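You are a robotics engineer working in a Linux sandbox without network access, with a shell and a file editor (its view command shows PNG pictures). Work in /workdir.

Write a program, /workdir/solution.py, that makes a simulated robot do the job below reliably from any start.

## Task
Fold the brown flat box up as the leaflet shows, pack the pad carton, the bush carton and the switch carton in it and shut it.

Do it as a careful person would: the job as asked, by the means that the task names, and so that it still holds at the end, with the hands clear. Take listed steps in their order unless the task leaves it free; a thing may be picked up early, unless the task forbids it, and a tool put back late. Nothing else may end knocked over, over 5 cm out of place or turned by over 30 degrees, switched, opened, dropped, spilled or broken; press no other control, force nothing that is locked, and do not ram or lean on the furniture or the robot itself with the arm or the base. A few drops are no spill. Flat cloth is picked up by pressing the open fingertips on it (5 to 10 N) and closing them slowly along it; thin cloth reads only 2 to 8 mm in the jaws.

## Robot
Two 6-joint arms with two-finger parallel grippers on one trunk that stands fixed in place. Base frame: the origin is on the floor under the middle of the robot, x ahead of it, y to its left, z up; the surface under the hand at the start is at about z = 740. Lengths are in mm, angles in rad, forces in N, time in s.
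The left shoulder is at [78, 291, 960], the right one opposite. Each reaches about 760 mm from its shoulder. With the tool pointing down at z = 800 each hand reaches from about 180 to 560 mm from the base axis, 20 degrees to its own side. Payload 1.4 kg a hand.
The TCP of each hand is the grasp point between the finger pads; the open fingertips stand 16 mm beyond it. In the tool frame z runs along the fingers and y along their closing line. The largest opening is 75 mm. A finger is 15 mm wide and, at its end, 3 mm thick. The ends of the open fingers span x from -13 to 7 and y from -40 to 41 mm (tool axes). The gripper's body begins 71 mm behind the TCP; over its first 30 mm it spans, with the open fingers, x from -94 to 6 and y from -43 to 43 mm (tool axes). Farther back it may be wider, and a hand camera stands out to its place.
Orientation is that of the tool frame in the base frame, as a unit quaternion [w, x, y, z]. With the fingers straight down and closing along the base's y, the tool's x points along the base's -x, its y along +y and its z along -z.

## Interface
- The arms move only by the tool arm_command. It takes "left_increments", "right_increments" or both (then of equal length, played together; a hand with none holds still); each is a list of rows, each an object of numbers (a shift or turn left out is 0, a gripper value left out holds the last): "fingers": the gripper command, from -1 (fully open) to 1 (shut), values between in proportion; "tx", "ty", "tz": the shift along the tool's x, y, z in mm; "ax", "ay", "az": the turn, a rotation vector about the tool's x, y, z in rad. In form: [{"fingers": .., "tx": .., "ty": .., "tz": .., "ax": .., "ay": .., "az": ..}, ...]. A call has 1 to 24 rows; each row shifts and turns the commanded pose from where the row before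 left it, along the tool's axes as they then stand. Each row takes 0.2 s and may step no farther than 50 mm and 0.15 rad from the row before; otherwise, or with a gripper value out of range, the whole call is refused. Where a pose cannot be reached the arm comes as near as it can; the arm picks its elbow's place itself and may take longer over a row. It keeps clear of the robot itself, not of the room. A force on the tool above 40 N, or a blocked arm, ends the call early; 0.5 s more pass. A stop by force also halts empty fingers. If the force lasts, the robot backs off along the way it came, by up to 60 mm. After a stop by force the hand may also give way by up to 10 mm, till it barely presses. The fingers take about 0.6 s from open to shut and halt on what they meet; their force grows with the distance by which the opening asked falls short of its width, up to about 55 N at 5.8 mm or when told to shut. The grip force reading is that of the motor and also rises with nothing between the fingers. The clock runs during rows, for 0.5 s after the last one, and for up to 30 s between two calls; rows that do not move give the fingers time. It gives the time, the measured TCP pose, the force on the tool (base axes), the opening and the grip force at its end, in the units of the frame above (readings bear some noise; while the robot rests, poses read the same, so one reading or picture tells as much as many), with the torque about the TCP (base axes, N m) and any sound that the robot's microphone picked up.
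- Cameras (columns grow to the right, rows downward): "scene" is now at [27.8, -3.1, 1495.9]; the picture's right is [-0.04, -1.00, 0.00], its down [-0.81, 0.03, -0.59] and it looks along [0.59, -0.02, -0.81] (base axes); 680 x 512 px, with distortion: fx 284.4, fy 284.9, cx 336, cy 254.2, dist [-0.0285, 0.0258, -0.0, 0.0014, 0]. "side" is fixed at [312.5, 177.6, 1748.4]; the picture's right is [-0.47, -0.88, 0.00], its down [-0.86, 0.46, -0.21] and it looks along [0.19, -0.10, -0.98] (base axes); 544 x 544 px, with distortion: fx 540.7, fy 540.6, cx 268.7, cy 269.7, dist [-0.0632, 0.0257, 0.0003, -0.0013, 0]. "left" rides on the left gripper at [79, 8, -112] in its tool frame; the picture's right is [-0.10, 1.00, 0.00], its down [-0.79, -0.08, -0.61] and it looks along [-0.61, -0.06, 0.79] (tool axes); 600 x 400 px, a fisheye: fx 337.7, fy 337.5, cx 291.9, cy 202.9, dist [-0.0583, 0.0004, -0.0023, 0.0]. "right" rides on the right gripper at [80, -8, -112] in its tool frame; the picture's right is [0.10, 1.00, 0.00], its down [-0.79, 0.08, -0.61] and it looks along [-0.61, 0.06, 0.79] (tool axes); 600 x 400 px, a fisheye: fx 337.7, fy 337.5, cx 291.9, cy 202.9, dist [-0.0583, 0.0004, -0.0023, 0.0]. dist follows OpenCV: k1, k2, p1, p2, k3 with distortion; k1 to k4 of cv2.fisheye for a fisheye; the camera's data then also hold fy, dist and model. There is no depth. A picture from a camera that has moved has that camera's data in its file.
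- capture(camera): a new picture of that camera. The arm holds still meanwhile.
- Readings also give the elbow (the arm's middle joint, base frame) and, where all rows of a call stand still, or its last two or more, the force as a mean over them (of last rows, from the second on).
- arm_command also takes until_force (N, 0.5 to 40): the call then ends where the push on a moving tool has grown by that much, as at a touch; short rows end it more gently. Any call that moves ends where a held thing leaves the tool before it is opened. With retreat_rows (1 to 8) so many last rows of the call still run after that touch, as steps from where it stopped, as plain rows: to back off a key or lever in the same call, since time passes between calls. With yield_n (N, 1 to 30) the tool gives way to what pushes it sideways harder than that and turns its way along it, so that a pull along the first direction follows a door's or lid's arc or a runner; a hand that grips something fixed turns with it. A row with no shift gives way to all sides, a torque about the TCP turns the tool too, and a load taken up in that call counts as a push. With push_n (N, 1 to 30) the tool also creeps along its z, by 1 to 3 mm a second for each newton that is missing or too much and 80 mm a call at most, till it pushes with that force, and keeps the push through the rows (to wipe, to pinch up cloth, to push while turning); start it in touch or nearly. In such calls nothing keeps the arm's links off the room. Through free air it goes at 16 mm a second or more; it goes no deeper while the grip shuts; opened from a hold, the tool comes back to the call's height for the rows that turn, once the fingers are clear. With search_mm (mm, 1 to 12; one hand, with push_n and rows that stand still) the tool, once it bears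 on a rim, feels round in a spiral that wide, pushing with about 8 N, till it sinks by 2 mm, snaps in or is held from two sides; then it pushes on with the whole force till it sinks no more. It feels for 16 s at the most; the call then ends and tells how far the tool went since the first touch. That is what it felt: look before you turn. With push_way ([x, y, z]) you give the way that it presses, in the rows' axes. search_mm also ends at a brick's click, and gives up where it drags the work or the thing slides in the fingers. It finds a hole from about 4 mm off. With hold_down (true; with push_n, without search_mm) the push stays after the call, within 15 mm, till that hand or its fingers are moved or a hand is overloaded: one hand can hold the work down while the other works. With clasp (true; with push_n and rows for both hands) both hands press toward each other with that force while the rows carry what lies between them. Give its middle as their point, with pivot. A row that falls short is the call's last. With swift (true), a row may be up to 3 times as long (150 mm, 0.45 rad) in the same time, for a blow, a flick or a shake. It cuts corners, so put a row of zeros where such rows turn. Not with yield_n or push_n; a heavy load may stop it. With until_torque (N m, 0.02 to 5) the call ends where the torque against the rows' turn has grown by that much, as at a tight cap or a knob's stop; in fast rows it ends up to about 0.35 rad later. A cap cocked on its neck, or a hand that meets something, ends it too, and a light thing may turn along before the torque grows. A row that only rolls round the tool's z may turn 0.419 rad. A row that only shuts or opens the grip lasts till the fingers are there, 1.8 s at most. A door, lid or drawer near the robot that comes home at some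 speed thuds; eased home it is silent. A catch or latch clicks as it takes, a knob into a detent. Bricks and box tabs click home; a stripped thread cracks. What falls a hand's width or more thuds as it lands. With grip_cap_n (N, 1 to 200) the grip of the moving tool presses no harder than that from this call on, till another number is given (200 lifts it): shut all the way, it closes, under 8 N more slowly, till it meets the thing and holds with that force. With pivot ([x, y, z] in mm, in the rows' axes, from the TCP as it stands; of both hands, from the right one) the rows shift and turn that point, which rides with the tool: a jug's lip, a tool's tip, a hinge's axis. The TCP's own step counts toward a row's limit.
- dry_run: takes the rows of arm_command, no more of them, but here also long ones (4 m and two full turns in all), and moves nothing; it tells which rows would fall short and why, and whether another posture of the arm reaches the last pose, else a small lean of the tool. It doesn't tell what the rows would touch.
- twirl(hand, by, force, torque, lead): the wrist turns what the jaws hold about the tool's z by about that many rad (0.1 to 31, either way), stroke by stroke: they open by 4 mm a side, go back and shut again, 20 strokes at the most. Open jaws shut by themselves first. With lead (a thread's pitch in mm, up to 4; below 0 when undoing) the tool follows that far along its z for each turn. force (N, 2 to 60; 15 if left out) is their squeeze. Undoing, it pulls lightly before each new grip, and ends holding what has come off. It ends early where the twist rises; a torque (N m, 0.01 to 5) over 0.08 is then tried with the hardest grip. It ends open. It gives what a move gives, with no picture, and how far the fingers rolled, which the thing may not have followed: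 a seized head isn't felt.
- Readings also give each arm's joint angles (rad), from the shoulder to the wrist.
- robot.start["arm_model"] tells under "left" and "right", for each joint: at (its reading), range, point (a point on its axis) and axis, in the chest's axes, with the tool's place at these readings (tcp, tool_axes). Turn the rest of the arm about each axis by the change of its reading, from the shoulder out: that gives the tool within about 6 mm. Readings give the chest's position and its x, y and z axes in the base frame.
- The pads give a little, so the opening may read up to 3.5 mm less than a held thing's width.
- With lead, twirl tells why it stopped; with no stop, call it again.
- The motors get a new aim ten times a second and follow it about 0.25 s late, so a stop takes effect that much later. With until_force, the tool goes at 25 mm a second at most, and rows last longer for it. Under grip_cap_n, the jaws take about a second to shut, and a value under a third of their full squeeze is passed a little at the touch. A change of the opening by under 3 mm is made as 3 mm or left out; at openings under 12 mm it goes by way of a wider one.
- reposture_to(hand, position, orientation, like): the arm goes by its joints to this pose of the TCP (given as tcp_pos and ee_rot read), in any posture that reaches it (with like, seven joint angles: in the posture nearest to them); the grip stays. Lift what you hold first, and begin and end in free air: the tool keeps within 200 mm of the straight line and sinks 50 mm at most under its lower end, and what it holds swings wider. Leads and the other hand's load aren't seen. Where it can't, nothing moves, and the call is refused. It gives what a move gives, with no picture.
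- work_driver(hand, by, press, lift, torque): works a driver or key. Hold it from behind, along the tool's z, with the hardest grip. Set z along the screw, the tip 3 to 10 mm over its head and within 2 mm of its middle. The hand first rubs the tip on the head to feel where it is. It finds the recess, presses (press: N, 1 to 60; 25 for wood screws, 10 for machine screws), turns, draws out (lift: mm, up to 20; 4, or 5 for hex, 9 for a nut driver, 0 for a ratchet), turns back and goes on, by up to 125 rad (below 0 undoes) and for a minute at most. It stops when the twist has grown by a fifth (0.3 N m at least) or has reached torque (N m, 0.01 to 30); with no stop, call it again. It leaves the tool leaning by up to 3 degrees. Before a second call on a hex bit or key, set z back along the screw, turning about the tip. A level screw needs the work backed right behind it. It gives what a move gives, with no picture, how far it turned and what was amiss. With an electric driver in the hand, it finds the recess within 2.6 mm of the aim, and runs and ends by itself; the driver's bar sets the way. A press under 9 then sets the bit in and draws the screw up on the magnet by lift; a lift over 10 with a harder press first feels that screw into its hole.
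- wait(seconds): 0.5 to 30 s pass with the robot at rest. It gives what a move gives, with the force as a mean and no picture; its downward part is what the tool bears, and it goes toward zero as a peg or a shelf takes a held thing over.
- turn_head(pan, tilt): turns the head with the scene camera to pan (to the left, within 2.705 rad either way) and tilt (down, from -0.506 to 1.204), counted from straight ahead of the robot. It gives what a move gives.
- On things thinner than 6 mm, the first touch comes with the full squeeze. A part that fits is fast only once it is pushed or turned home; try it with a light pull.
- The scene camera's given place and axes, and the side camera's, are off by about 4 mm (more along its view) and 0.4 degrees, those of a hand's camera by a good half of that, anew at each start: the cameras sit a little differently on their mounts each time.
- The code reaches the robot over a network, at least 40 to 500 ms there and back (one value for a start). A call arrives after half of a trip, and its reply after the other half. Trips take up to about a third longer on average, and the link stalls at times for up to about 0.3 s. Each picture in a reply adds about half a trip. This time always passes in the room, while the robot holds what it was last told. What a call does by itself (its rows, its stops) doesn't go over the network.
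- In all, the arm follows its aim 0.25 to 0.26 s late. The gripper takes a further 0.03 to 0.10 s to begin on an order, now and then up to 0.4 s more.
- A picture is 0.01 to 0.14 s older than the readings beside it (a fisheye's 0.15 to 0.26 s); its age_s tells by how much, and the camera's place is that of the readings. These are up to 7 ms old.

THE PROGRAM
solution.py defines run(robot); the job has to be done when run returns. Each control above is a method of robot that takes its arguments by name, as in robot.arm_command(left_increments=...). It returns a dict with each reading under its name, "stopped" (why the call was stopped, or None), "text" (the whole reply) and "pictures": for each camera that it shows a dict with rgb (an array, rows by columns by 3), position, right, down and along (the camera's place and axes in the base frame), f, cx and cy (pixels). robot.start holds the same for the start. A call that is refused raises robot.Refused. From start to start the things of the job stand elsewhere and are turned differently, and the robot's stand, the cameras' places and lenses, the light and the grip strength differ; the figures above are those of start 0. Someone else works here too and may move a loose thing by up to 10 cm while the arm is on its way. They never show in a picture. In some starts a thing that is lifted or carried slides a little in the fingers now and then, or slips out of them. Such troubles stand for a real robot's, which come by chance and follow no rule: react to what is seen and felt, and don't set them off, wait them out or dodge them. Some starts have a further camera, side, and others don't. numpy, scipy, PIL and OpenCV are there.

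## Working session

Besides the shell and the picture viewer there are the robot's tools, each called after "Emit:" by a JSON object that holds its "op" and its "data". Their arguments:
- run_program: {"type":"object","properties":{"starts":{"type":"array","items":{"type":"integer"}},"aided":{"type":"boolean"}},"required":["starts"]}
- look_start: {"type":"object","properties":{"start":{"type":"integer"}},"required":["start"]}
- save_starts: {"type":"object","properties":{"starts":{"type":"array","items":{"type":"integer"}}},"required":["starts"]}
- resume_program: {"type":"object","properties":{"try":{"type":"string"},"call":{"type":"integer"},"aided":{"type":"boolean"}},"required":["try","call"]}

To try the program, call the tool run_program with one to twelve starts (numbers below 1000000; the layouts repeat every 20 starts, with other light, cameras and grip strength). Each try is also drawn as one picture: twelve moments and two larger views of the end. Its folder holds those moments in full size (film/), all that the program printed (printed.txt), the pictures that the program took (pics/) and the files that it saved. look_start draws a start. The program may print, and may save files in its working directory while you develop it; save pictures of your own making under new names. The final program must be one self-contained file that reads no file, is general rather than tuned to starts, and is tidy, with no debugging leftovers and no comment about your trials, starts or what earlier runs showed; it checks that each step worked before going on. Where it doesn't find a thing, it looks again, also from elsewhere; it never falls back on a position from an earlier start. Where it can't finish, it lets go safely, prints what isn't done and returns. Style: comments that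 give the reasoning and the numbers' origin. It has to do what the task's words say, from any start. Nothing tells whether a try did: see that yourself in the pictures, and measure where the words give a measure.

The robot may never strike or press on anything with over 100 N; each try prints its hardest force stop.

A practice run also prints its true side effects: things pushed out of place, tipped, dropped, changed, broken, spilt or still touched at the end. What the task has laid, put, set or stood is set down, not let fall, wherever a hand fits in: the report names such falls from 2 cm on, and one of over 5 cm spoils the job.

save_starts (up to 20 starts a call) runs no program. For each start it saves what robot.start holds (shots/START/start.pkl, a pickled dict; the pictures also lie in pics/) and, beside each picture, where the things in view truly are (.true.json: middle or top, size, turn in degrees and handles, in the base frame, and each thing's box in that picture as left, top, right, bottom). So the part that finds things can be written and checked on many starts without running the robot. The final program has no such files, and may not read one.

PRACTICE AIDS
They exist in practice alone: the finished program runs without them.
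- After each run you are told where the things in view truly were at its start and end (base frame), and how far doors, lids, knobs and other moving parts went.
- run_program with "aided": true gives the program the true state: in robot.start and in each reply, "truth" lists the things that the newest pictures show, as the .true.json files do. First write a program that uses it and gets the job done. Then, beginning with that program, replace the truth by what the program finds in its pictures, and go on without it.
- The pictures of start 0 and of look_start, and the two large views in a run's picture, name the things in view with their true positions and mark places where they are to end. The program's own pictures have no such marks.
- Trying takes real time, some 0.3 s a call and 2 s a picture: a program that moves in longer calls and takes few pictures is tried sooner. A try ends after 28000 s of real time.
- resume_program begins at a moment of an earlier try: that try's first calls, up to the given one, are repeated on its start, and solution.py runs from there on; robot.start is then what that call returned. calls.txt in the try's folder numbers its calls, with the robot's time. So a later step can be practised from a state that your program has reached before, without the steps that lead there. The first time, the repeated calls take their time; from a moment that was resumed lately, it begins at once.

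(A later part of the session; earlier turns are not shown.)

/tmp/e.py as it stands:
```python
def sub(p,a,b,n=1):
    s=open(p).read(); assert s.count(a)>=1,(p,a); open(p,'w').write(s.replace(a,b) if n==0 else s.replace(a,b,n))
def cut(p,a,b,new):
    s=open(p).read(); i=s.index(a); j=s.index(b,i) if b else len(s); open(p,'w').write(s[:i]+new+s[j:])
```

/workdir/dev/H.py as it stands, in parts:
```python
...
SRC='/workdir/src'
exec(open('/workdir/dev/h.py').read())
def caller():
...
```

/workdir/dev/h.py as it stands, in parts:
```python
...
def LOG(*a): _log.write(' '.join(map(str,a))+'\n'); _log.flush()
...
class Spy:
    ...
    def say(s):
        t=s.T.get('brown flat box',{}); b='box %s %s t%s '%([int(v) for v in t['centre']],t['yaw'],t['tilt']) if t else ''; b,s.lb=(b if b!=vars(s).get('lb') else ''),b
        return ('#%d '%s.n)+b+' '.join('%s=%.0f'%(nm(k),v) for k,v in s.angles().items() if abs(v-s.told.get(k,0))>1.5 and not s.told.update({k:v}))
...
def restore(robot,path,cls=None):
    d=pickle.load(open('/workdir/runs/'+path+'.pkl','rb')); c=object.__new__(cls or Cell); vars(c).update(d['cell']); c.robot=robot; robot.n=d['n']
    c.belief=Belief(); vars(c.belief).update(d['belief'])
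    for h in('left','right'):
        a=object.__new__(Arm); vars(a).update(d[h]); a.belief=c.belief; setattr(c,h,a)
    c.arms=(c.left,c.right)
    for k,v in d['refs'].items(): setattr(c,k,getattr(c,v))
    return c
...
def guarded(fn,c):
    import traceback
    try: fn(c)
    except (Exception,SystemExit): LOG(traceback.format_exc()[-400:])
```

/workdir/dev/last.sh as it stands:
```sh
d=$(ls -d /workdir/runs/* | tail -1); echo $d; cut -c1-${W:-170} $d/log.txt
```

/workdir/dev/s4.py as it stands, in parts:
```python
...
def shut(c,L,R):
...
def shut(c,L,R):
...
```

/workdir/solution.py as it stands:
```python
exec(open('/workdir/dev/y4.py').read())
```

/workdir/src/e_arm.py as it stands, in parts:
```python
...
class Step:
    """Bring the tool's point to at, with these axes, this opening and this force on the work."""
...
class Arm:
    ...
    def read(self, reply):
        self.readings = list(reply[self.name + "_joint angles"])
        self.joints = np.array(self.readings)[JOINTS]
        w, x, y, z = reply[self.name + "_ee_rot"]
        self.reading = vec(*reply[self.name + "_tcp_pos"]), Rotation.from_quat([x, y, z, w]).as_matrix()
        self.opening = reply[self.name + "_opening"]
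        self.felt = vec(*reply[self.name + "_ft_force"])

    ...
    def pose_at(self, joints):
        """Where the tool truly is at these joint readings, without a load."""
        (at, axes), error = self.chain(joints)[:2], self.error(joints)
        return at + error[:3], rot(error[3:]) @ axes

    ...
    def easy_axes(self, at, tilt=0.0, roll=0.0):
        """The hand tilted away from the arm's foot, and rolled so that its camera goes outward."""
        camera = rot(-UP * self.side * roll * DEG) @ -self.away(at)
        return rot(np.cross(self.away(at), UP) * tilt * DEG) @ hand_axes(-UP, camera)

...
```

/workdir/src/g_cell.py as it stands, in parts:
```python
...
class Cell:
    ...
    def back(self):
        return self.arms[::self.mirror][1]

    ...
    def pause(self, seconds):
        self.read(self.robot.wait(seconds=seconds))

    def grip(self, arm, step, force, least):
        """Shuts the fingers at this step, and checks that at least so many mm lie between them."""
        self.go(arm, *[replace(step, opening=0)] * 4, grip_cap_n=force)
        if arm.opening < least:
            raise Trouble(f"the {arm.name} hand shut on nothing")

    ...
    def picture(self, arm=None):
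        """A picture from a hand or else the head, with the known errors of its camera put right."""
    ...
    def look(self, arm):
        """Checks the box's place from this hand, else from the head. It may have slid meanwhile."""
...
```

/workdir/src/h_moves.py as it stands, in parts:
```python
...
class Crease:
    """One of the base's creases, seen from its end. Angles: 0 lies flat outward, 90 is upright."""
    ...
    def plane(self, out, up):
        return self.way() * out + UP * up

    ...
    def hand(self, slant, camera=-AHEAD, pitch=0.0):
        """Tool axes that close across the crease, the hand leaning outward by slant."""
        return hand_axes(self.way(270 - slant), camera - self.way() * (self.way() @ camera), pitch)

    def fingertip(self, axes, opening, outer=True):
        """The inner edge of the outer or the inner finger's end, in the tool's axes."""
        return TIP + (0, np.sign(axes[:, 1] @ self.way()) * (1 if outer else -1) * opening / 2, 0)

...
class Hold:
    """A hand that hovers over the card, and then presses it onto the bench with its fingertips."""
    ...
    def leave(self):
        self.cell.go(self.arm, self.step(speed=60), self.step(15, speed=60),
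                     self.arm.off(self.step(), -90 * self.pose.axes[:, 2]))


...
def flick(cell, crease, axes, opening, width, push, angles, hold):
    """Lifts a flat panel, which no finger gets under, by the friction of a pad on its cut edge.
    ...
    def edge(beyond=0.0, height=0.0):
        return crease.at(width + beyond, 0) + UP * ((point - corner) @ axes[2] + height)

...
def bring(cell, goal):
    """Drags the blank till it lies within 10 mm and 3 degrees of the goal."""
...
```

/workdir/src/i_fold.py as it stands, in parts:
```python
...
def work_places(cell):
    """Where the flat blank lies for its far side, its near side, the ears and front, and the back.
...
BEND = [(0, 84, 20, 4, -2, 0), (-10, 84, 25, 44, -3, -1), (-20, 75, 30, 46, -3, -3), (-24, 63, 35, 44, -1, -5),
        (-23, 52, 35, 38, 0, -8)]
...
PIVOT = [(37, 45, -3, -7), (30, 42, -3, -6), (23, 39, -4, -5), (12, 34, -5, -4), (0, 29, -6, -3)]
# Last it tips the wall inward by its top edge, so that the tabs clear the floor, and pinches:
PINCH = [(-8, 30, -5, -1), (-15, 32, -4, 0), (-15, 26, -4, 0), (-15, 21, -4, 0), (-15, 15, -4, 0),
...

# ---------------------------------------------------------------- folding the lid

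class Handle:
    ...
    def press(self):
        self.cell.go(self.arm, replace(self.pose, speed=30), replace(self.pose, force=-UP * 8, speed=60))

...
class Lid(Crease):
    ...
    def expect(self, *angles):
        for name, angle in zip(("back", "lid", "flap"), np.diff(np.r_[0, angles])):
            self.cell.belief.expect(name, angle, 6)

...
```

```bash
cd /workdir; cat > /tmp/p.py <<'E'
exec(open('/tmp/e.py').read())
cut('src/i_fold.py','# Last it tips the wall inward','# ---------------------------------------------------------------- folding the lid','''# It leans on inward, which lifts the tabs over the floor as the inner fingertip brings them home:
TUCK = [(-8, 30, -5, -1), (-15, 32, -4, 0), (-15, 26, -4, 0), (-15, 21, -4, 0)]
# Last the jaws shut. Righting the hand and pressing down both draw the inner wall into its slots:
SEAT = [(-15, 17, -4, 0), (-8, 13, -4, -3), (0, 10, -4, -6), (5, 12, -4, -10), (0, 10, -4, -18)]


def roll_front(cell, crease, start):
    """start is the angle of the strip's edge, or None where the top has been bent before."""
    def step(out, up, slant, opening, force_out=0.0, force_up=0.0, outer=False, depth=0.0):
        axes = crease.hand(slant)
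        point = crease.fingertip(axes, opening, outer) - UP * depth
        return Step(crease.hinge + crease.plane(out, up), axes, point, opening,
                    crease.plane(force_out, force_up), 60 if outer else 100)

    def lift(angle, force=0.0, gap=0.0):
        """The flat strip's edge lies on the back of the shut fingers, 22 mm above their end."""
        cos, sin = np.cos(angle * DEG), np.sin(angle * DEG)
        return step(106 * cos + 0.5 + gap, 106 * sin - 20.7, 20, 4, -force * sin, force * cos)

    def on_wall(angle, row, depth, gap=0.0):
        """The outer finger's pad on the front wall's top edge."""
        return step(51 * np.cos(angle * DEG) + CARD / 2 + gap, 51 * np.sin(angle * DEG) + 1.5, *row, True, depth)

    arm, wall = cell.front, cell.belief.angle("front")
    if start is None:
        cell.go(arm, arm.off(on_wall(wall, (25, 75, 0, 0), 12, 8), UP * 80), on_wall(wall, (25, 75, 0, 0), 12, 8),
                on_wall(max(wall, 65), (25, 75, -1.5, 0), 14), step(5, 35, 30, 75, -2, 0, True))
    else:
        cell.go(arm, step(112, 80, 10, 40), lift(start + 20, gap=30), lift(start, gap=10), lift(start),
                *[lift(*row) for row in ((35, 0.8), (50, 1.3), (65, 1.5), (80, 1.6)) if row[0] > start])
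    # One call for each row, as the fingers need the time to follow.
    for row in BEND[3 if start is None else 0:]:
        cell.go(arm, step(*row))
    for row in PIVOT:
        cell.go(arm, step(CARD / 2, 23, *row, outer=True))
    for row in TUCK:
        cell.go(arm, on_wall(90, row, 31))
    cell.grip(arm, on_wall(90, SEAT[0], 31), 12, 5)
    for row in SEAT[1:]:
        if row[0] <= 0 and row[3] > -10 or cell.clicks < 2:
            cell.go(arm, *[replace(on_wall(90, row, 31), opening=0)] * 2)
    cell.go(arm, replace(on_wall(90, (0, 10, -2, 0), 31), opening=0), *[on_wall(90, (0, 30, 0, 0), 31, 10)] * 2,
            step(11, 90, 0, 30, outer=True))


def fold_front(cell):
    arm, crease = cell.front, Crease(cell, 0, -71.5, (0, -1))
    wall, bent = cell.belief.angle("front"), cell.belief.angle("top") + cell.belief.angle("inner")
    bring(cell, work_places(cell)["front"])
    hold = Hold(cell, cell.back, (0, 30), cell.back.easy_axes(cell.at(0, 30), 22, -62), 0)
    if wall + bent / 2 < 14:
        # Front wall, top and inner wall rise as one strip, as the innermost crease takes most torque.
        start = flick(cell, crease, crease.hand(6), 40, 105.5, 4, (6, 14, 24, 32, 40, 48, 55), hold) - 3
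    else:
        cell.look(cell.back)
        hold.press(16)
        start = wall + bent / 2 - 3 if bent < 35 else None
    roll_front(cell, crease, start)
    hold.leave()
    for name, angle in (("front", 90), ("top", 82), ("inner", 98)) if cell.clicks else ():
        cell.belief.expect(name, angle, 2)


''')
E
python3 /tmp/p.py
cat > dev/y5.py <<'E'
exec(open('/workdir/dev/H.py').read())
def run(robot):
    global CELL
    spy=Spy(robot); spy.pics=0; CELL=c=cell=restore(spy,'093_start19/flicked'); c.pause(.5); c.clicks=0; guarded(body,c)
def body(c):
    crease=Crease(c,0,-71.5,(0,-1))
    roll_front(c,crease,18.2)
    c.picture(); LOG(c.clicks,c.robot.say())
E
echo "exec(open('/workdir/dev/y5.py').read())" > solution.py; ls runs/093_start19 | head; tail -3 runs/093_start19/calls.txt
```

```text
D.pkl
calls.txt
film
film.png
flicked.pkl
log.txt
pics
printed.txt
solution.py
311 617.9 s arm_command
312 618.8 s arm_command
313 620.3 s arm_command
```

Emit:
{"op": "resume_program", "data": {"try": "093_start19", "call": 313, "aided": true}}

```text
start 19: the program ran to its end; ended at 635 s after 10 calls; force stops 0; side effects: kit box front is still touched; kit box inner is still touched; picture: runs/094_start19/film.png
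truly, at the start (base frame, mm): brown flat box middle [362.0, 166.0, 741.0], turned 152.0 degrees; pad carton middle [419.0, 461.0, 748.0], turned -111.0 degrees; brown flat box inside top [361.0, 165.0, 743.0], turned 152.0 degrees; bush carton middle [380.0, -187.0, 750.0], turned 165.0 degrees; switch carton middle [464.0, -70.0, 751.0], turned -70.0 degrees; brown flat box lid middle [273.0, -1.0, 741.0], turned to -0.0 degrees (shut 90.0, open 0.0); brown flat box lid flap middle [232.0, -78.0, 741.0], turned to 0.0 degrees (shut 90.0, open 0.0); brown flat box left lid wing middle [374.0, -58.0, 741.0], turned to 0.0 degrees (shut 90.0, open 0.0); brown flat box back wall middle [316.0, 80.0, 741.0], turned to -0.0 degrees (shut 90.0, open 0.0); brown flat box right lid wing middle [169.0, 51.0, 741.0], turned to 0.0 degrees (shut 90.0, open 0.0); brown flat box left back ear middle [429.0, 21.0, 741.0], turned to 0.0 degrees (shut 90.0, open 0.0); brown flat box front wall middle [408.0, 252.0, 741.0], turned to -0.0 degrees (shut 90.0, open 0.0); brown flat box right side middle [250.0, 226.0, 741.0], turned to 0.0 degrees (shut 90.0, open 0.0); brown flat box right back ear middle [204.0, 140.0, 741.0], turned to 0.0 degrees (shut 90.0, open 0.0); brown flat box right front ear middle [296.0, 312.0, 741.0], turned to -0.0 degrees (shut 90.0, open 0.0); brown flat box wall top middle [421.0, 277.0, 741.0], turned to -0.0 degrees (shut 90.0, open 0.0)
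truly, at the end (base frame, mm): brown flat box middle [369.0, 1.0, 741.0], turned -179.0 degrees; pad carton middle [419.0, 461.0, 748.0], turned -111.0 degrees; brown flat box inside top [369.0, -1.0, 743.0], turned -179.0 degrees; bush carton middle [421.0, -391.0, 750.0], turned 164.0 degrees; switch carton middle [317.0, -390.0, 751.0], turned -72.0 degrees; brown flat box wall top middle [368.0, 69.0, 792.0], turned to 96.0 degrees (shut 90.0, open 0.0); brown flat box front wall middle [368.0, 72.0, 767.0], turned to 90.2 degrees (shut 90.0, open 0.0); brown flat box inner wall middle [369.0, 44.0, 778.0], turned to 26.3 degrees (shut 90.0, open 0.0); brown flat box back wall middle [371.0, -96.0, 742.0], turned to 0.0 degrees (shut 90.0, open 0.0); brown flat box right front ear middle [296.0, 67.0, 767.0], turned to 91.9 degrees (shut 90.0, open 0.0); brown flat box left back ear middle [443.0, -66.0, 767.0], turned to 91.4 degrees (shut 90.0, open 0.0); brown flat box left front ear middle [440.0, 70.0, 767.0], turned to 90.6 degrees (shut 90.0, open 0.0); brown flat box right back ear middle [297.0, -68.0, 767.0], turned to 89.9 degrees (shut 90.0, open 0.0); brown flat box left side middle [471.0, 2.0, 767.0], turned to 90.1 degrees (shut 90.0, open 0.0); brown flat box right side middle [268.0, 0.0, 767.0], turned to 90.5 degrees (shut 90.0, open 0.0); brown flat box lid middle [372.0, -188.0, 742.0], turned to -0.0 degrees (shut 90.0, open 0.0)
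truly, parts that move: brown flat box lid turns from 90 (shut) to 0 (open) degrees: -0 at the start, -0.1 to 0.1 on the way, -0 at the end; brown flat box lid flap turns from 90 (shut) to 0 (open) degrees: 0 at the start, 0 to 0.1 on the way, -0 at the end; brown flat box left lid wing turns from 90 (shut) to 0 (open) degrees: 0 at the start, 0 to 0.2 on the way, 0.2 at the end; brown flat box back wall turns from 90 (shut) to 0 (open) degrees: -0 at the start, -0 to 0.1 on the way, 0 at the end; brown flat box right lid wing turns from 90 (shut) to 0 (open) degrees: 0 at the start, 0 to 0.2 on the way, 0.2 at the end; brown flat box left back ear turns from 90 (shut) to 0 (open) degrees: 0 at the start, 0 to 91.5 on the way, 91.4 at the end; brown flat box front wall turns from 90 (shut) to 0 (open) degrees: -0 at the start, -0.6 to 90.6 on the way, 90.2 at the end; brown flat box right side turns from 90 (shut) to 0 (open) degrees: 0 at the start, 0 to 90.5 on the way, 90.5 at the end
```

```bash
cd /workdir; sh dev/last.sh
```

```text
/workdir/runs/094_start19
roll_front:136 f e[2,-3,1] o4 F[3,-3,0] #315 box [369, 1, 741] -179.0 t0 front=72 top=7 inner=6 s+=89 s-=89 e++=90 e+-=92 e-+=91 e--=92 pad[419, 461, 748, -111, 0] bush[4
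roll_front:140 f e[2,2,2] o4 F[4,-3,0] #316 front=88
roll_front:140 f e[1,3,4] o44 F[1,-2,1] #317 front=91 top=12 inner=11
roll_front:140 f e[1,4,7] o47 F[1,-2,6] #318 top=26 inner=14
roll_front:140 f e[-1,7,6] o44 F[0,1,7] #319 top=50
roll_front:140 f e[-1,3,-3] o39 F[-1,1,8] #320 front=84 top=93 s+=90 s-=90
roll_front:142 f e[1,2,-4] o45 F[-2,-2,3] #321 front=91 top=96 inner=9
roll_front:142 f e[2,2,-4] o40 F[0,-2,3] #322 inner=20
roll_front:142 f e[2,1,-4] o39 F[0,0,2] #323 inner=26
^^^^^^^^^^
  File "/workdir/src/g_cell.py", line 90, in go
    self.move({arm: steps}, **options)
    ~~~~~~~~~^^^^^^^^^^^^^^^^^^^^^^^^^
  File "<string>", line 24, in _mv
  File "/workdir/src/g_cell.py", line 78, in move
    pressing = {arm: [arm.step] for arm in self.arms if arm not in paths and arm.force.any()}
                      ^^^^^^^^
AttributeError: 'Arm' object has no attribute 'step'
```

```bash
cd /workdir; python3 - <<'E'
exec(open('/tmp/e.py').read())
sub('dev/h.py',"a.belief=c.belief; setattr(c,h,a)","a.belief=c.belief; setattr(c,h,a); p,ax=a.pose_at(a.goal_joints); a.step=Step(p+ax@TIP,ax,TIP,None,a.force,60); vars(a).setdefault('readings',robot.start.get(h+'_joint angles'))")
E
```

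```text
(no output)
```

Emit:
{"op": "resume_program", "data": {"try": "093_start19", "call": 313, "aided": true}}

```text
start 19: the program ran to its end; ended at 670 s after 35 calls; force stops 0; side effects: kit box is still touched; picture: runs/095_start19/film.png
truly, at the start (base frame, mm): brown flat box middle [362.0, 166.0, 741.0], turned 152.0 degrees; pad carton middle [419.0, 461.0, 748.0], turned -111.0 degrees; brown flat box inside top [361.0, 165.0, 743.0], turned 152.0 degrees; bush carton middle [380.0, -187.0, 750.0], turned 165.0 degrees; switch carton middle [464.0, -70.0, 751.0], turned -70.0 degrees; brown flat box lid middle [273.0, -1.0, 741.0], turned to -0.0 degrees (shut 90.0, open 0.0); brown flat box lid flap middle [232.0, -78.0, 741.0], turned to 0.0 degrees (shut 90.0, open 0.0); brown flat box left lid wing middle [374.0, -58.0, 741.0], turned to 0.0 degrees (shut 90.0, open 0.0); brown flat box back wall middle [316.0, 80.0, 741.0], turned to -0.0 degrees (shut 90.0, open 0.0); brown flat box right lid wing middle [169.0, 51.0, 741.0], turned to 0.0 degrees (shut 90.0, open 0.0); brown flat box left back ear middle [429.0, 21.0, 741.0], turned to 0.0 degrees (shut 90.0, open 0.0); brown flat box front wall middle [408.0, 252.0, 741.0], turned to -0.0 degrees (shut 90.0, open 0.0); brown flat box right side middle [250.0, 226.0, 741.0], turned to 0.0 degrees (shut 90.0, open 0.0); brown flat box right back ear middle [204.0, 140.0, 741.0], turned to 0.0 degrees (shut 90.0, open 0.0); brown flat box right front ear middle [296.0, 312.0, 741.0], turned to -0.0 degrees (shut 90.0, open 0.0); brown flat box wall top middle [421.0, 277.0, 741.0], turned to -0.0 degrees (shut 90.0, open 0.0)
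truly, at the end (base frame, mm): brown flat box middle [368.0, 1.0, 741.0], turned -179.0 degrees; pad carton middle [419.0, 461.0, 748.0], turned -111.0 degrees; brown flat box inside top [368.0, 0.0, 743.0], turned -179.0 degrees; bush carton middle [421.0, -391.0, 750.0], turned 164.0 degrees; switch carton middle [317.0, -390.0, 751.0], turned -72.0 degrees; brown flat box inner wall middle [367.0, 79.0, 798.0], turned to 46.2 degrees (shut 90.0, open 0.0); brown flat box back wall middle [370.0, -96.0, 742.0], turned to 0.2 degrees (shut 90.0, open 0.0); brown flat box wall top middle [367.0, 103.0, 785.0], turned to 57.9 degrees (shut 90.0, open 0.0); brown flat box left back ear middle [443.0, -65.0, 768.0], turned to 91.2 degrees (shut 90.0, open 0.0); brown flat box front wall middle [367.0, 89.0, 762.0], turned to 52.2 degrees (shut 90.0, open 0.0); brown flat box right back ear middle [296.0, -68.0, 767.0], turned to 89.9 degrees (shut 90.0, open 0.0); brown flat box left side middle [470.0, 3.0, 767.0], turned to 88.7 degrees (shut 90.0, open 0.0); brown flat box right front ear middle [295.0, 69.0, 767.0], turned to 89.5 degrees (shut 90.0, open 0.0); brown flat box left front ear middle [440.0, 71.0, 768.0], turned to 89.1 degrees (shut 90.0, open 0.0); brown flat box right side middle [267.0, 0.0, 767.0], turned to 90.3 degrees (shut 90.0, open 0.0); brown flat box lid middle [371.0, -188.0, 742.0], turned to -0.2 degrees (shut 90.0, open 0.0)
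truly, parts that move: brown flat box lid turns from 90 (shut) to 0 (open) degrees: -0 at the start, -0.2 to 0.1 on the way, -0.2 at the end; brown flat box lid flap turns from 90 (shut) to 0 (open) degrees: 0 at the start, 0 to 0 on the way, 0 at the end; brown flat box left lid wing turns from 90 (shut) to 0 (open) degrees: 0 at the start, 0 to 0 on the way, 0 at the end; brown flat box back wall turns from 90 (shut) to 0 (open) degrees: -0 at the start, -0.1 to 0.2 on the way, 0.2 at the end; brown flat box right lid wing turns from 90 (shut) to 0 (open) degrees: 0 at the start, 0 to 0 on the way, 0 at the end; brown flat box left back ear turns from 90 (shut) to 0 (open) degrees: 0 at the start, 0 to 91.4 on the way, 91.2 at the end; brown flat box front wall turns from 90 (shut) to 0 (open) degrees: -0 at the start, -0 to 90.6 on the way, 52.2 at the end; brown flat box right side turns from 90 (shut) to 0 (open) degrees: 0 at the start, 0 to 90.5 on the way, 90.3 at the end
```

```bash
cd /workdir; sh dev/last.sh | tail -n +9
```

```text
roll_front:142 f e[1,2,-2] o41 F[-2,-1,3] #322 top=98 inner=12
roll_front:142 b e[-1,-2,1] o0 F[1,1,21] #326 inner=16 s+=90
roll_front:142 f e[2,2,1] o38 F[-1,-6,7] #327 
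roll_front:142 f e[2,2,1] o38 F[-1,-6,7] #327 
roll_front:142 b e[1,-3,0] o0 F[-1,0,18] #331 box [369, 2, 741] -179.0 t0 inner=32 e+-=90 e--=90
roll_front:142 f e[3,1,1] o33 F[2,-7,6] #332 
roll_front:142 f e[3,1,1] o33 F[2,-7,6] #332 
roll_front:142 b e[1,-3,0] o0 F[-2,0,18] #336 box [368, 3, 741] -179.0 t0 inner=42
roll_front:142 f e[4,-1,3] o28 F[3,-9,4] #337 inner=44
roll_front:142 f e[4,-1,3] o28 F[3,-9,4] #337 
roll_front:144 f e[3,1,4] o29 F[3,-7,2] #338 inner=51
roll_front:144 f e[3,3,4] o32 F[4,-6,0] #339 
roll_front:144 f e[2,4,4] o27 F[-1,-4,2] #340 box [368, 2, 741] -179.0 t0 top=96 inner=62 e+-=92 e--=92
roll_front:144 f e[2,5,5] o22 F[-3,-2,2] #341 top=82 inner=82
roll_front:145 f e[2,7,4] o22 F[-2,-2,2] #342 
roll_front:148 f e[2,7,3] o20 F[0,-1,4] #343 
roll_front:148 f e[2,5,2] o18 F[-1,-2,7] #344 top=84 inner=81
roll_front:148 f e[2,2,1] o17 F[-1,-2,10] #345 front=89 e+-=90 e--=90
roll_front:148 f e[1,5,1] o18 F[2,-5,18] #346 
roll_front:149 f e[2,1,-3] o30 F[0,0,-2] #347 box [368, 1, 741] -179.0 t0 front=52 top=58 inner=46
0 #348 
```

```bash
cd /workdir; python3 - <<'E'
exec(open('/tmp/e.py').read())
sub('src/i_fold.py',"cell.grip(arm, on_wall(90, SEAT[0], 31), 12, 5)","cell.grip(arm, on_wall(90, SEAT[0], 31), 35, 5)")
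E
```

```text
(no output)
```

Emit:
{"op": "resume_program", "data": {"try": "093_start19", "call": 313, "aided": true}}

```text
start 19: the program ran to its end; ended at 679 s after 43 calls; force stops 0; side effects: kit box is still touched; picture: runs/096_start19/film.png
truly, at the start (base frame, mm): brown flat box middle [362.0, 166.0, 741.0], turned 152.0 degrees; pad carton middle [419.0, 461.0, 748.0], turned -111.0 degrees; brown flat box inside top [361.0, 165.0, 743.0], turned 152.0 degrees; bush carton middle [380.0, -187.0, 750.0], turned 165.0 degrees; switch carton middle [464.0, -70.0, 751.0], turned -70.0 degrees; brown flat box lid middle [273.0, -1.0, 741.0], turned to -0.0 degrees (shut 90.0, open 0.0); brown flat box lid flap middle [232.0, -78.0, 741.0], turned to 0.0 degrees (shut 90.0, open 0.0); brown flat box left lid wing middle [374.0, -58.0, 741.0], turned to 0.0 degrees (shut 90.0, open 0.0); brown flat box back wall middle [316.0, 80.0, 741.0], turned to -0.0 degrees (shut 90.0, open 0.0); brown flat box right lid wing middle [169.0, 51.0, 741.0], turned to 0.0 degrees (shut 90.0, open 0.0); brown flat box left back ear middle [429.0, 21.0, 741.0], turned to 0.0 degrees (shut 90.0, open 0.0); brown flat box front wall middle [408.0, 252.0, 741.0], turned to -0.0 degrees (shut 90.0, open 0.0); brown flat box right side middle [250.0, 226.0, 741.0], turned to 0.0 degrees (shut 90.0, open 0.0); brown flat box right back ear middle [204.0, 140.0, 741.0], turned to 0.0 degrees (shut 90.0, open 0.0); brown flat box right front ear middle [296.0, 312.0, 741.0], turned to -0.0 degrees (shut 90.0, open 0.0); brown flat box wall top middle [421.0, 277.0, 741.0], turned to -0.0 degrees (shut 90.0, open 0.0)
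truly, at the end (base frame, mm): brown flat box middle [368.0, 1.0, 741.0], turned -180.0 degrees; pad carton middle [419.0, 461.0, 748.0], turned -111.0 degrees; brown flat box inside top [368.0, 0.0, 743.0], turned -180.0 degrees; bush carton middle [421.0, -391.0, 750.0], turned 164.0 degrees; switch carton middle [317.0, -390.0, 751.0], turned -72.0 degrees; brown flat box wall top middle [368.0, 70.0, 793.0], turned to 76.2 degrees (shut 90.0, open 0.0); brown flat box back wall middle [369.0, -96.0, 741.0], turned to 0.1 degrees (shut 90.0, open 0.0); brown flat box inner wall middle [368.0, 66.0, 769.0], turned to 102.8 degrees (shut 90.0, open 0.0); brown flat box front wall middle [368.0, 73.0, 767.0], turned to 89.6 degrees (shut 90.0, open 0.0); brown flat box left back ear middle [442.0, -66.0, 767.0], turned to 91.2 degrees (shut 90.0, open 0.0); brown flat box right back ear middle [296.0, -67.0, 767.0], turned to 89.9 degrees (shut 90.0, open 0.0); brown flat box right front ear middle [296.0, 70.0, 767.0], turned to 89.6 degrees (shut 90.0, open 0.0); brown flat box left side middle [470.0, 2.0, 767.0], turned to 88.9 degrees (shut 90.0, open 0.0); brown flat box left front ear middle [441.0, 70.0, 768.0], turned to 89.6 degrees (shut 90.0, open 0.0); brown flat box right side middle [267.0, 1.0, 767.0], turned to 90.3 degrees (shut 90.0, open 0.0); brown flat box lid middle [369.0, -188.0, 742.0], turned to -0.1 degrees (shut 90.0, open 0.0)
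truly, parts that move: brown flat box lid turns from 90 (shut) to 0 (open) degrees: -0 at the start, -0.1 to -0 on the way, -0.1 at the end; brown flat box lid flap turns from 90 (shut) to 0 (open) degrees: 0 at the start, 0 to 0 on the way, 0 at the end; brown flat box left lid wing turns from 90 (shut) to 0 (open) degrees: 0 at the start, 0 to 0 on the way, 0 at the end; brown flat box back wall turns from 90 (shut) to 0 (open) degrees: -0 at the start, -0 to 1.1 on the way, 0.1 at the end; brown flat box right lid wing turns from 90 (shut) to 0 (open) degrees: 0 at the start, 0 to 0 on the way, 0 at the end; brown flat box left back ear turns from 90 (shut) to 0 (open) degrees: 0 at the start, 0 to 91.4 on the way, 91.2 at the end; brown flat box front wall turns from 90 (shut) to 0 (open) degrees: -0 at the start, -0 to 90.6 on the way, 89.6 at the end; brown flat box right side turns from 90 (shut) to 0 (open) degrees: 0 at the start, 0 to 90.5 on the way, 90.3 at the end
```

```bash
cd /workdir; sh dev/last.sh | tail -n +9 | grep -v " b e" | uniq
```

```text
roll_front:142 f e[2,4,-2] o52 F[1,-2,3] #322 
roll_front:142 f e[2,1,-2] o37 F[3,-6,3] #327 
roll_front:142 f e[3,1,-2] o33 F[3,-7,4] #332 
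roll_front:142 f e[4,-1,-1] o28 F[3,-9,2] #337 
roll_front:144 f e[4,1,0] o28 F[1,-8,0] #338 inner=56
roll_front:144 f e[3,2,1] o31 F[3,-6,-2] #339 inner=58
roll_front:144 f e[2,3,2] o26 F[4,-8,0] #344 box [368, 2, 741] -179.0 t0 
roll_front:144 f e[2,3,2] o26 F[4,-8,0] #344 
roll_front:144 f e[2,4,2] o21 F[0,-4,2] #349 box [368, 2, 741] -180.0 t0 
roll_front:144 f e[2,4,2] o21 F[0,-4,2] #349 
roll_front:145 f e[1,3,3] o14 F[-4,-2,1] #350 box [368, 1, 741] -180.0 t0 top=70 inner=110 e--=90
roll_front:148 f e[2,3,3] o10 F[-1,-4,4] #351 
roll_front:148 f e[2,1,2] o9 F[-2,-1,6] #352 s-=89
roll_front:148 f e[2,-1,2] o9 F[-2,-1,11] #353 
roll_front:148 f e[2,2,2] o9 F[3,-5,21] #354 top=73 inner=107
roll_front:149 f e[4,0,-4] o30 F[0,0,-1] #355 top=76 inner=103
0 #356 
```

```bash
cd /workdir; python3 - <<'E'
exec(open('/tmp/e.py').read())
sub('src/i_fold.py',"cell.go(arm, *[replace(on_wall(90, row, 31), opening=0)] * 2)","cell.go(arm, *[replace(on_wall(90, row, 31), opening=0)] * 2, grip_cap_n=10)")
sub('src/i_fold.py',"(5, 12, -4, -10), (0, 10, -4, -18)]","(0, 10, -4, -12), (0, 10, -4, -18), (0, 10, -4, -24)]")
E
```

```text
(no output)
```

Emit:
{"op": "resume_program", "data": {"try": "093_start19", "call": 313, "aided": true}}

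```text
start 19: the program ran to its end; ended at 676 s after 41 calls; force stops 0; side effects: kit box is still touched; picture: runs/097_start19/film.png
truly, at the start (base frame, mm): brown flat box middle [362.0, 166.0, 741.0], turned 152.0 degrees; pad carton middle [419.0, 461.0, 748.0], turned -111.0 degrees; brown flat box inside top [361.0, 165.0, 743.0], turned 152.0 degrees; bush carton middle [380.0, -187.0, 750.0], turned 165.0 degrees; switch carton middle [464.0, -70.0, 751.0], turned -70.0 degrees; brown flat box lid middle [273.0, -1.0, 741.0], turned to -0.0 degrees (shut 90.0, open 0.0); brown flat box lid flap middle [232.0, -78.0, 741.0], turned to 0.0 degrees (shut 90.0, open 0.0); brown flat box left lid wing middle [374.0, -58.0, 741.0], turned to 0.0 degrees (shut 90.0, open 0.0); brown flat box back wall middle [316.0, 80.0, 741.0], turned to -0.0 degrees (shut 90.0, open 0.0); brown flat box right lid wing middle [169.0, 51.0, 741.0], turned to 0.0 degrees (shut 90.0, open 0.0); brown flat box left back ear middle [429.0, 21.0, 741.0], turned to 0.0 degrees (shut 90.0, open 0.0); brown flat box front wall middle [408.0, 252.0, 741.0], turned to -0.0 degrees (shut 90.0, open 0.0); brown flat box right side middle [250.0, 226.0, 741.0], turned to 0.0 degrees (shut 90.0, open 0.0); brown flat box right back ear middle [204.0, 140.0, 741.0], turned to 0.0 degrees (shut 90.0, open 0.0); brown flat box right front ear middle [296.0, 312.0, 741.0], turned to -0.0 degrees (shut 90.0, open 0.0); brown flat box wall top middle [421.0, 277.0, 741.0], turned to -0.0 degrees (shut 90.0, open 0.0)
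truly, at the end (base frame, mm): brown flat box middle [368.0, 3.0, 741.0], turned -180.0 degrees; pad carton middle [419.0, 461.0, 748.0], turned -111.0 degrees; brown flat box inside top [368.0, 1.0, 743.0], turned -180.0 degrees; bush carton middle [421.0, -391.0, 750.0], turned 164.0 degrees; switch carton middle [317.0, -390.0, 751.0], turned -72.0 degrees; brown flat box wall top middle [368.0, 71.0, 793.0], turned to 81.8 degrees (shut 90.0, open 0.0); brown flat box back wall middle [369.0, -94.0, 741.0], turned to 0.1 degrees (shut 90.0, open 0.0); brown flat box inner wall middle [368.0, 68.0, 768.0], turned to 97.4 degrees (shut 90.0, open 0.0); brown flat box left back ear middle [442.0, -64.0, 767.0], turned to 91.2 degrees (shut 90.0, open 0.0); brown flat box front wall middle [368.0, 75.0, 767.0], turned to 89.5 degrees (shut 90.0, open 0.0); brown flat box right back ear middle [296.0, -66.0, 766.0], turned to 89.9 degrees (shut 90.0, open 0.0); brown flat box left side middle [470.0, 3.0, 767.0], turned to 88.9 degrees (shut 90.0, open 0.0); brown flat box right front ear middle [296.0, 71.0, 766.0], turned to 89.6 degrees (shut 90.0, open 0.0); brown flat box left front ear middle [440.0, 72.0, 768.0], turned to 89.6 degrees (shut 90.0, open 0.0); brown flat box right side middle [267.0, 2.0, 767.0], turned to 91.0 degrees (shut 90.0, open 0.0); brown flat box lid middle [369.0, -186.0, 742.0], turned to -0.0 degrees (shut 90.0, open 0.0)
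truly, parts that move: brown flat box lid turns from 90 (shut) to 0 (open) degrees: -0 at the start, -0.1 to -0 on the way, -0 at the end; brown flat box lid flap turns from 90 (shut) to 0 (open) degrees: 0 at the start, 0 to 0 on the way, 0 at the end; brown flat box left lid wing turns from 90 (shut) to 0 (open) degrees: 0 at the start, 0 to 0 on the way, 0 at the end; brown flat box back wall turns from 90 (shut) to 0 (open) degrees: -0 at the start, -0 to 0.3 on the way, 0.1 at the end; brown flat box right lid wing turns from 90 (shut) to 0 (open) degrees: 0 at the start, 0 to 0 on the way, 0 at the end; brown flat box left back ear turns from 90 (shut) to 0 (open) degrees: 0 at the start, 0 to 91.4 on the way, 91.2 at the end; brown flat box front wall turns from 90 (shut) to 0 (open) degrees: -0 at the start, -0 to 90.8 on the way, 89.5 at the end; brown flat box right side turns from 90 (shut) to 0 (open) degrees: 0 at the start, 0 to 91.5 on the way, 91 at the end
```

```bash
cd /workdir; sh dev/last.sh | tail -n +9 | grep -v " b e" | uniq | tail -12
```

```text
roll_front:144 f e[4,1,4] o29 F[3,-8,2] #338 front=90 inner=51
roll_front:144 f e[3,2,4] o31 F[3,-6,1] #339 inner=55
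roll_front:144 f e[2,3,4] o26 F[4,-9,2] #344 box [368, 3, 741] -179.0 t0 
roll_front:144 f e[2,3,4] o26 F[4,-9,2] #344 
roll_front:144 f e[2,3,6] o20 F[-2,-2,4] #349 box [368, 3, 741] -180.0 t0 
roll_front:144 f e[2,3,6] o20 F[-2,-2,4] #349 
roll_front:145 f e[2,2,7] o14 F[-2,-3,2] #350 top=69 inner=111 e+-=90 e--=90
   ! 351 heard: click, click
roll_front:148 f e[2,2,5] o12 F[0,-4,5] #351 top=80 inner=101
roll_front:148 f e[2,0,-2] o9 F[-1,-2,5] #352 top=82 inner=98
roll_front:149 f e[0,-1,-3] o30 F[1,1,-1] #353 
2 #354 
```

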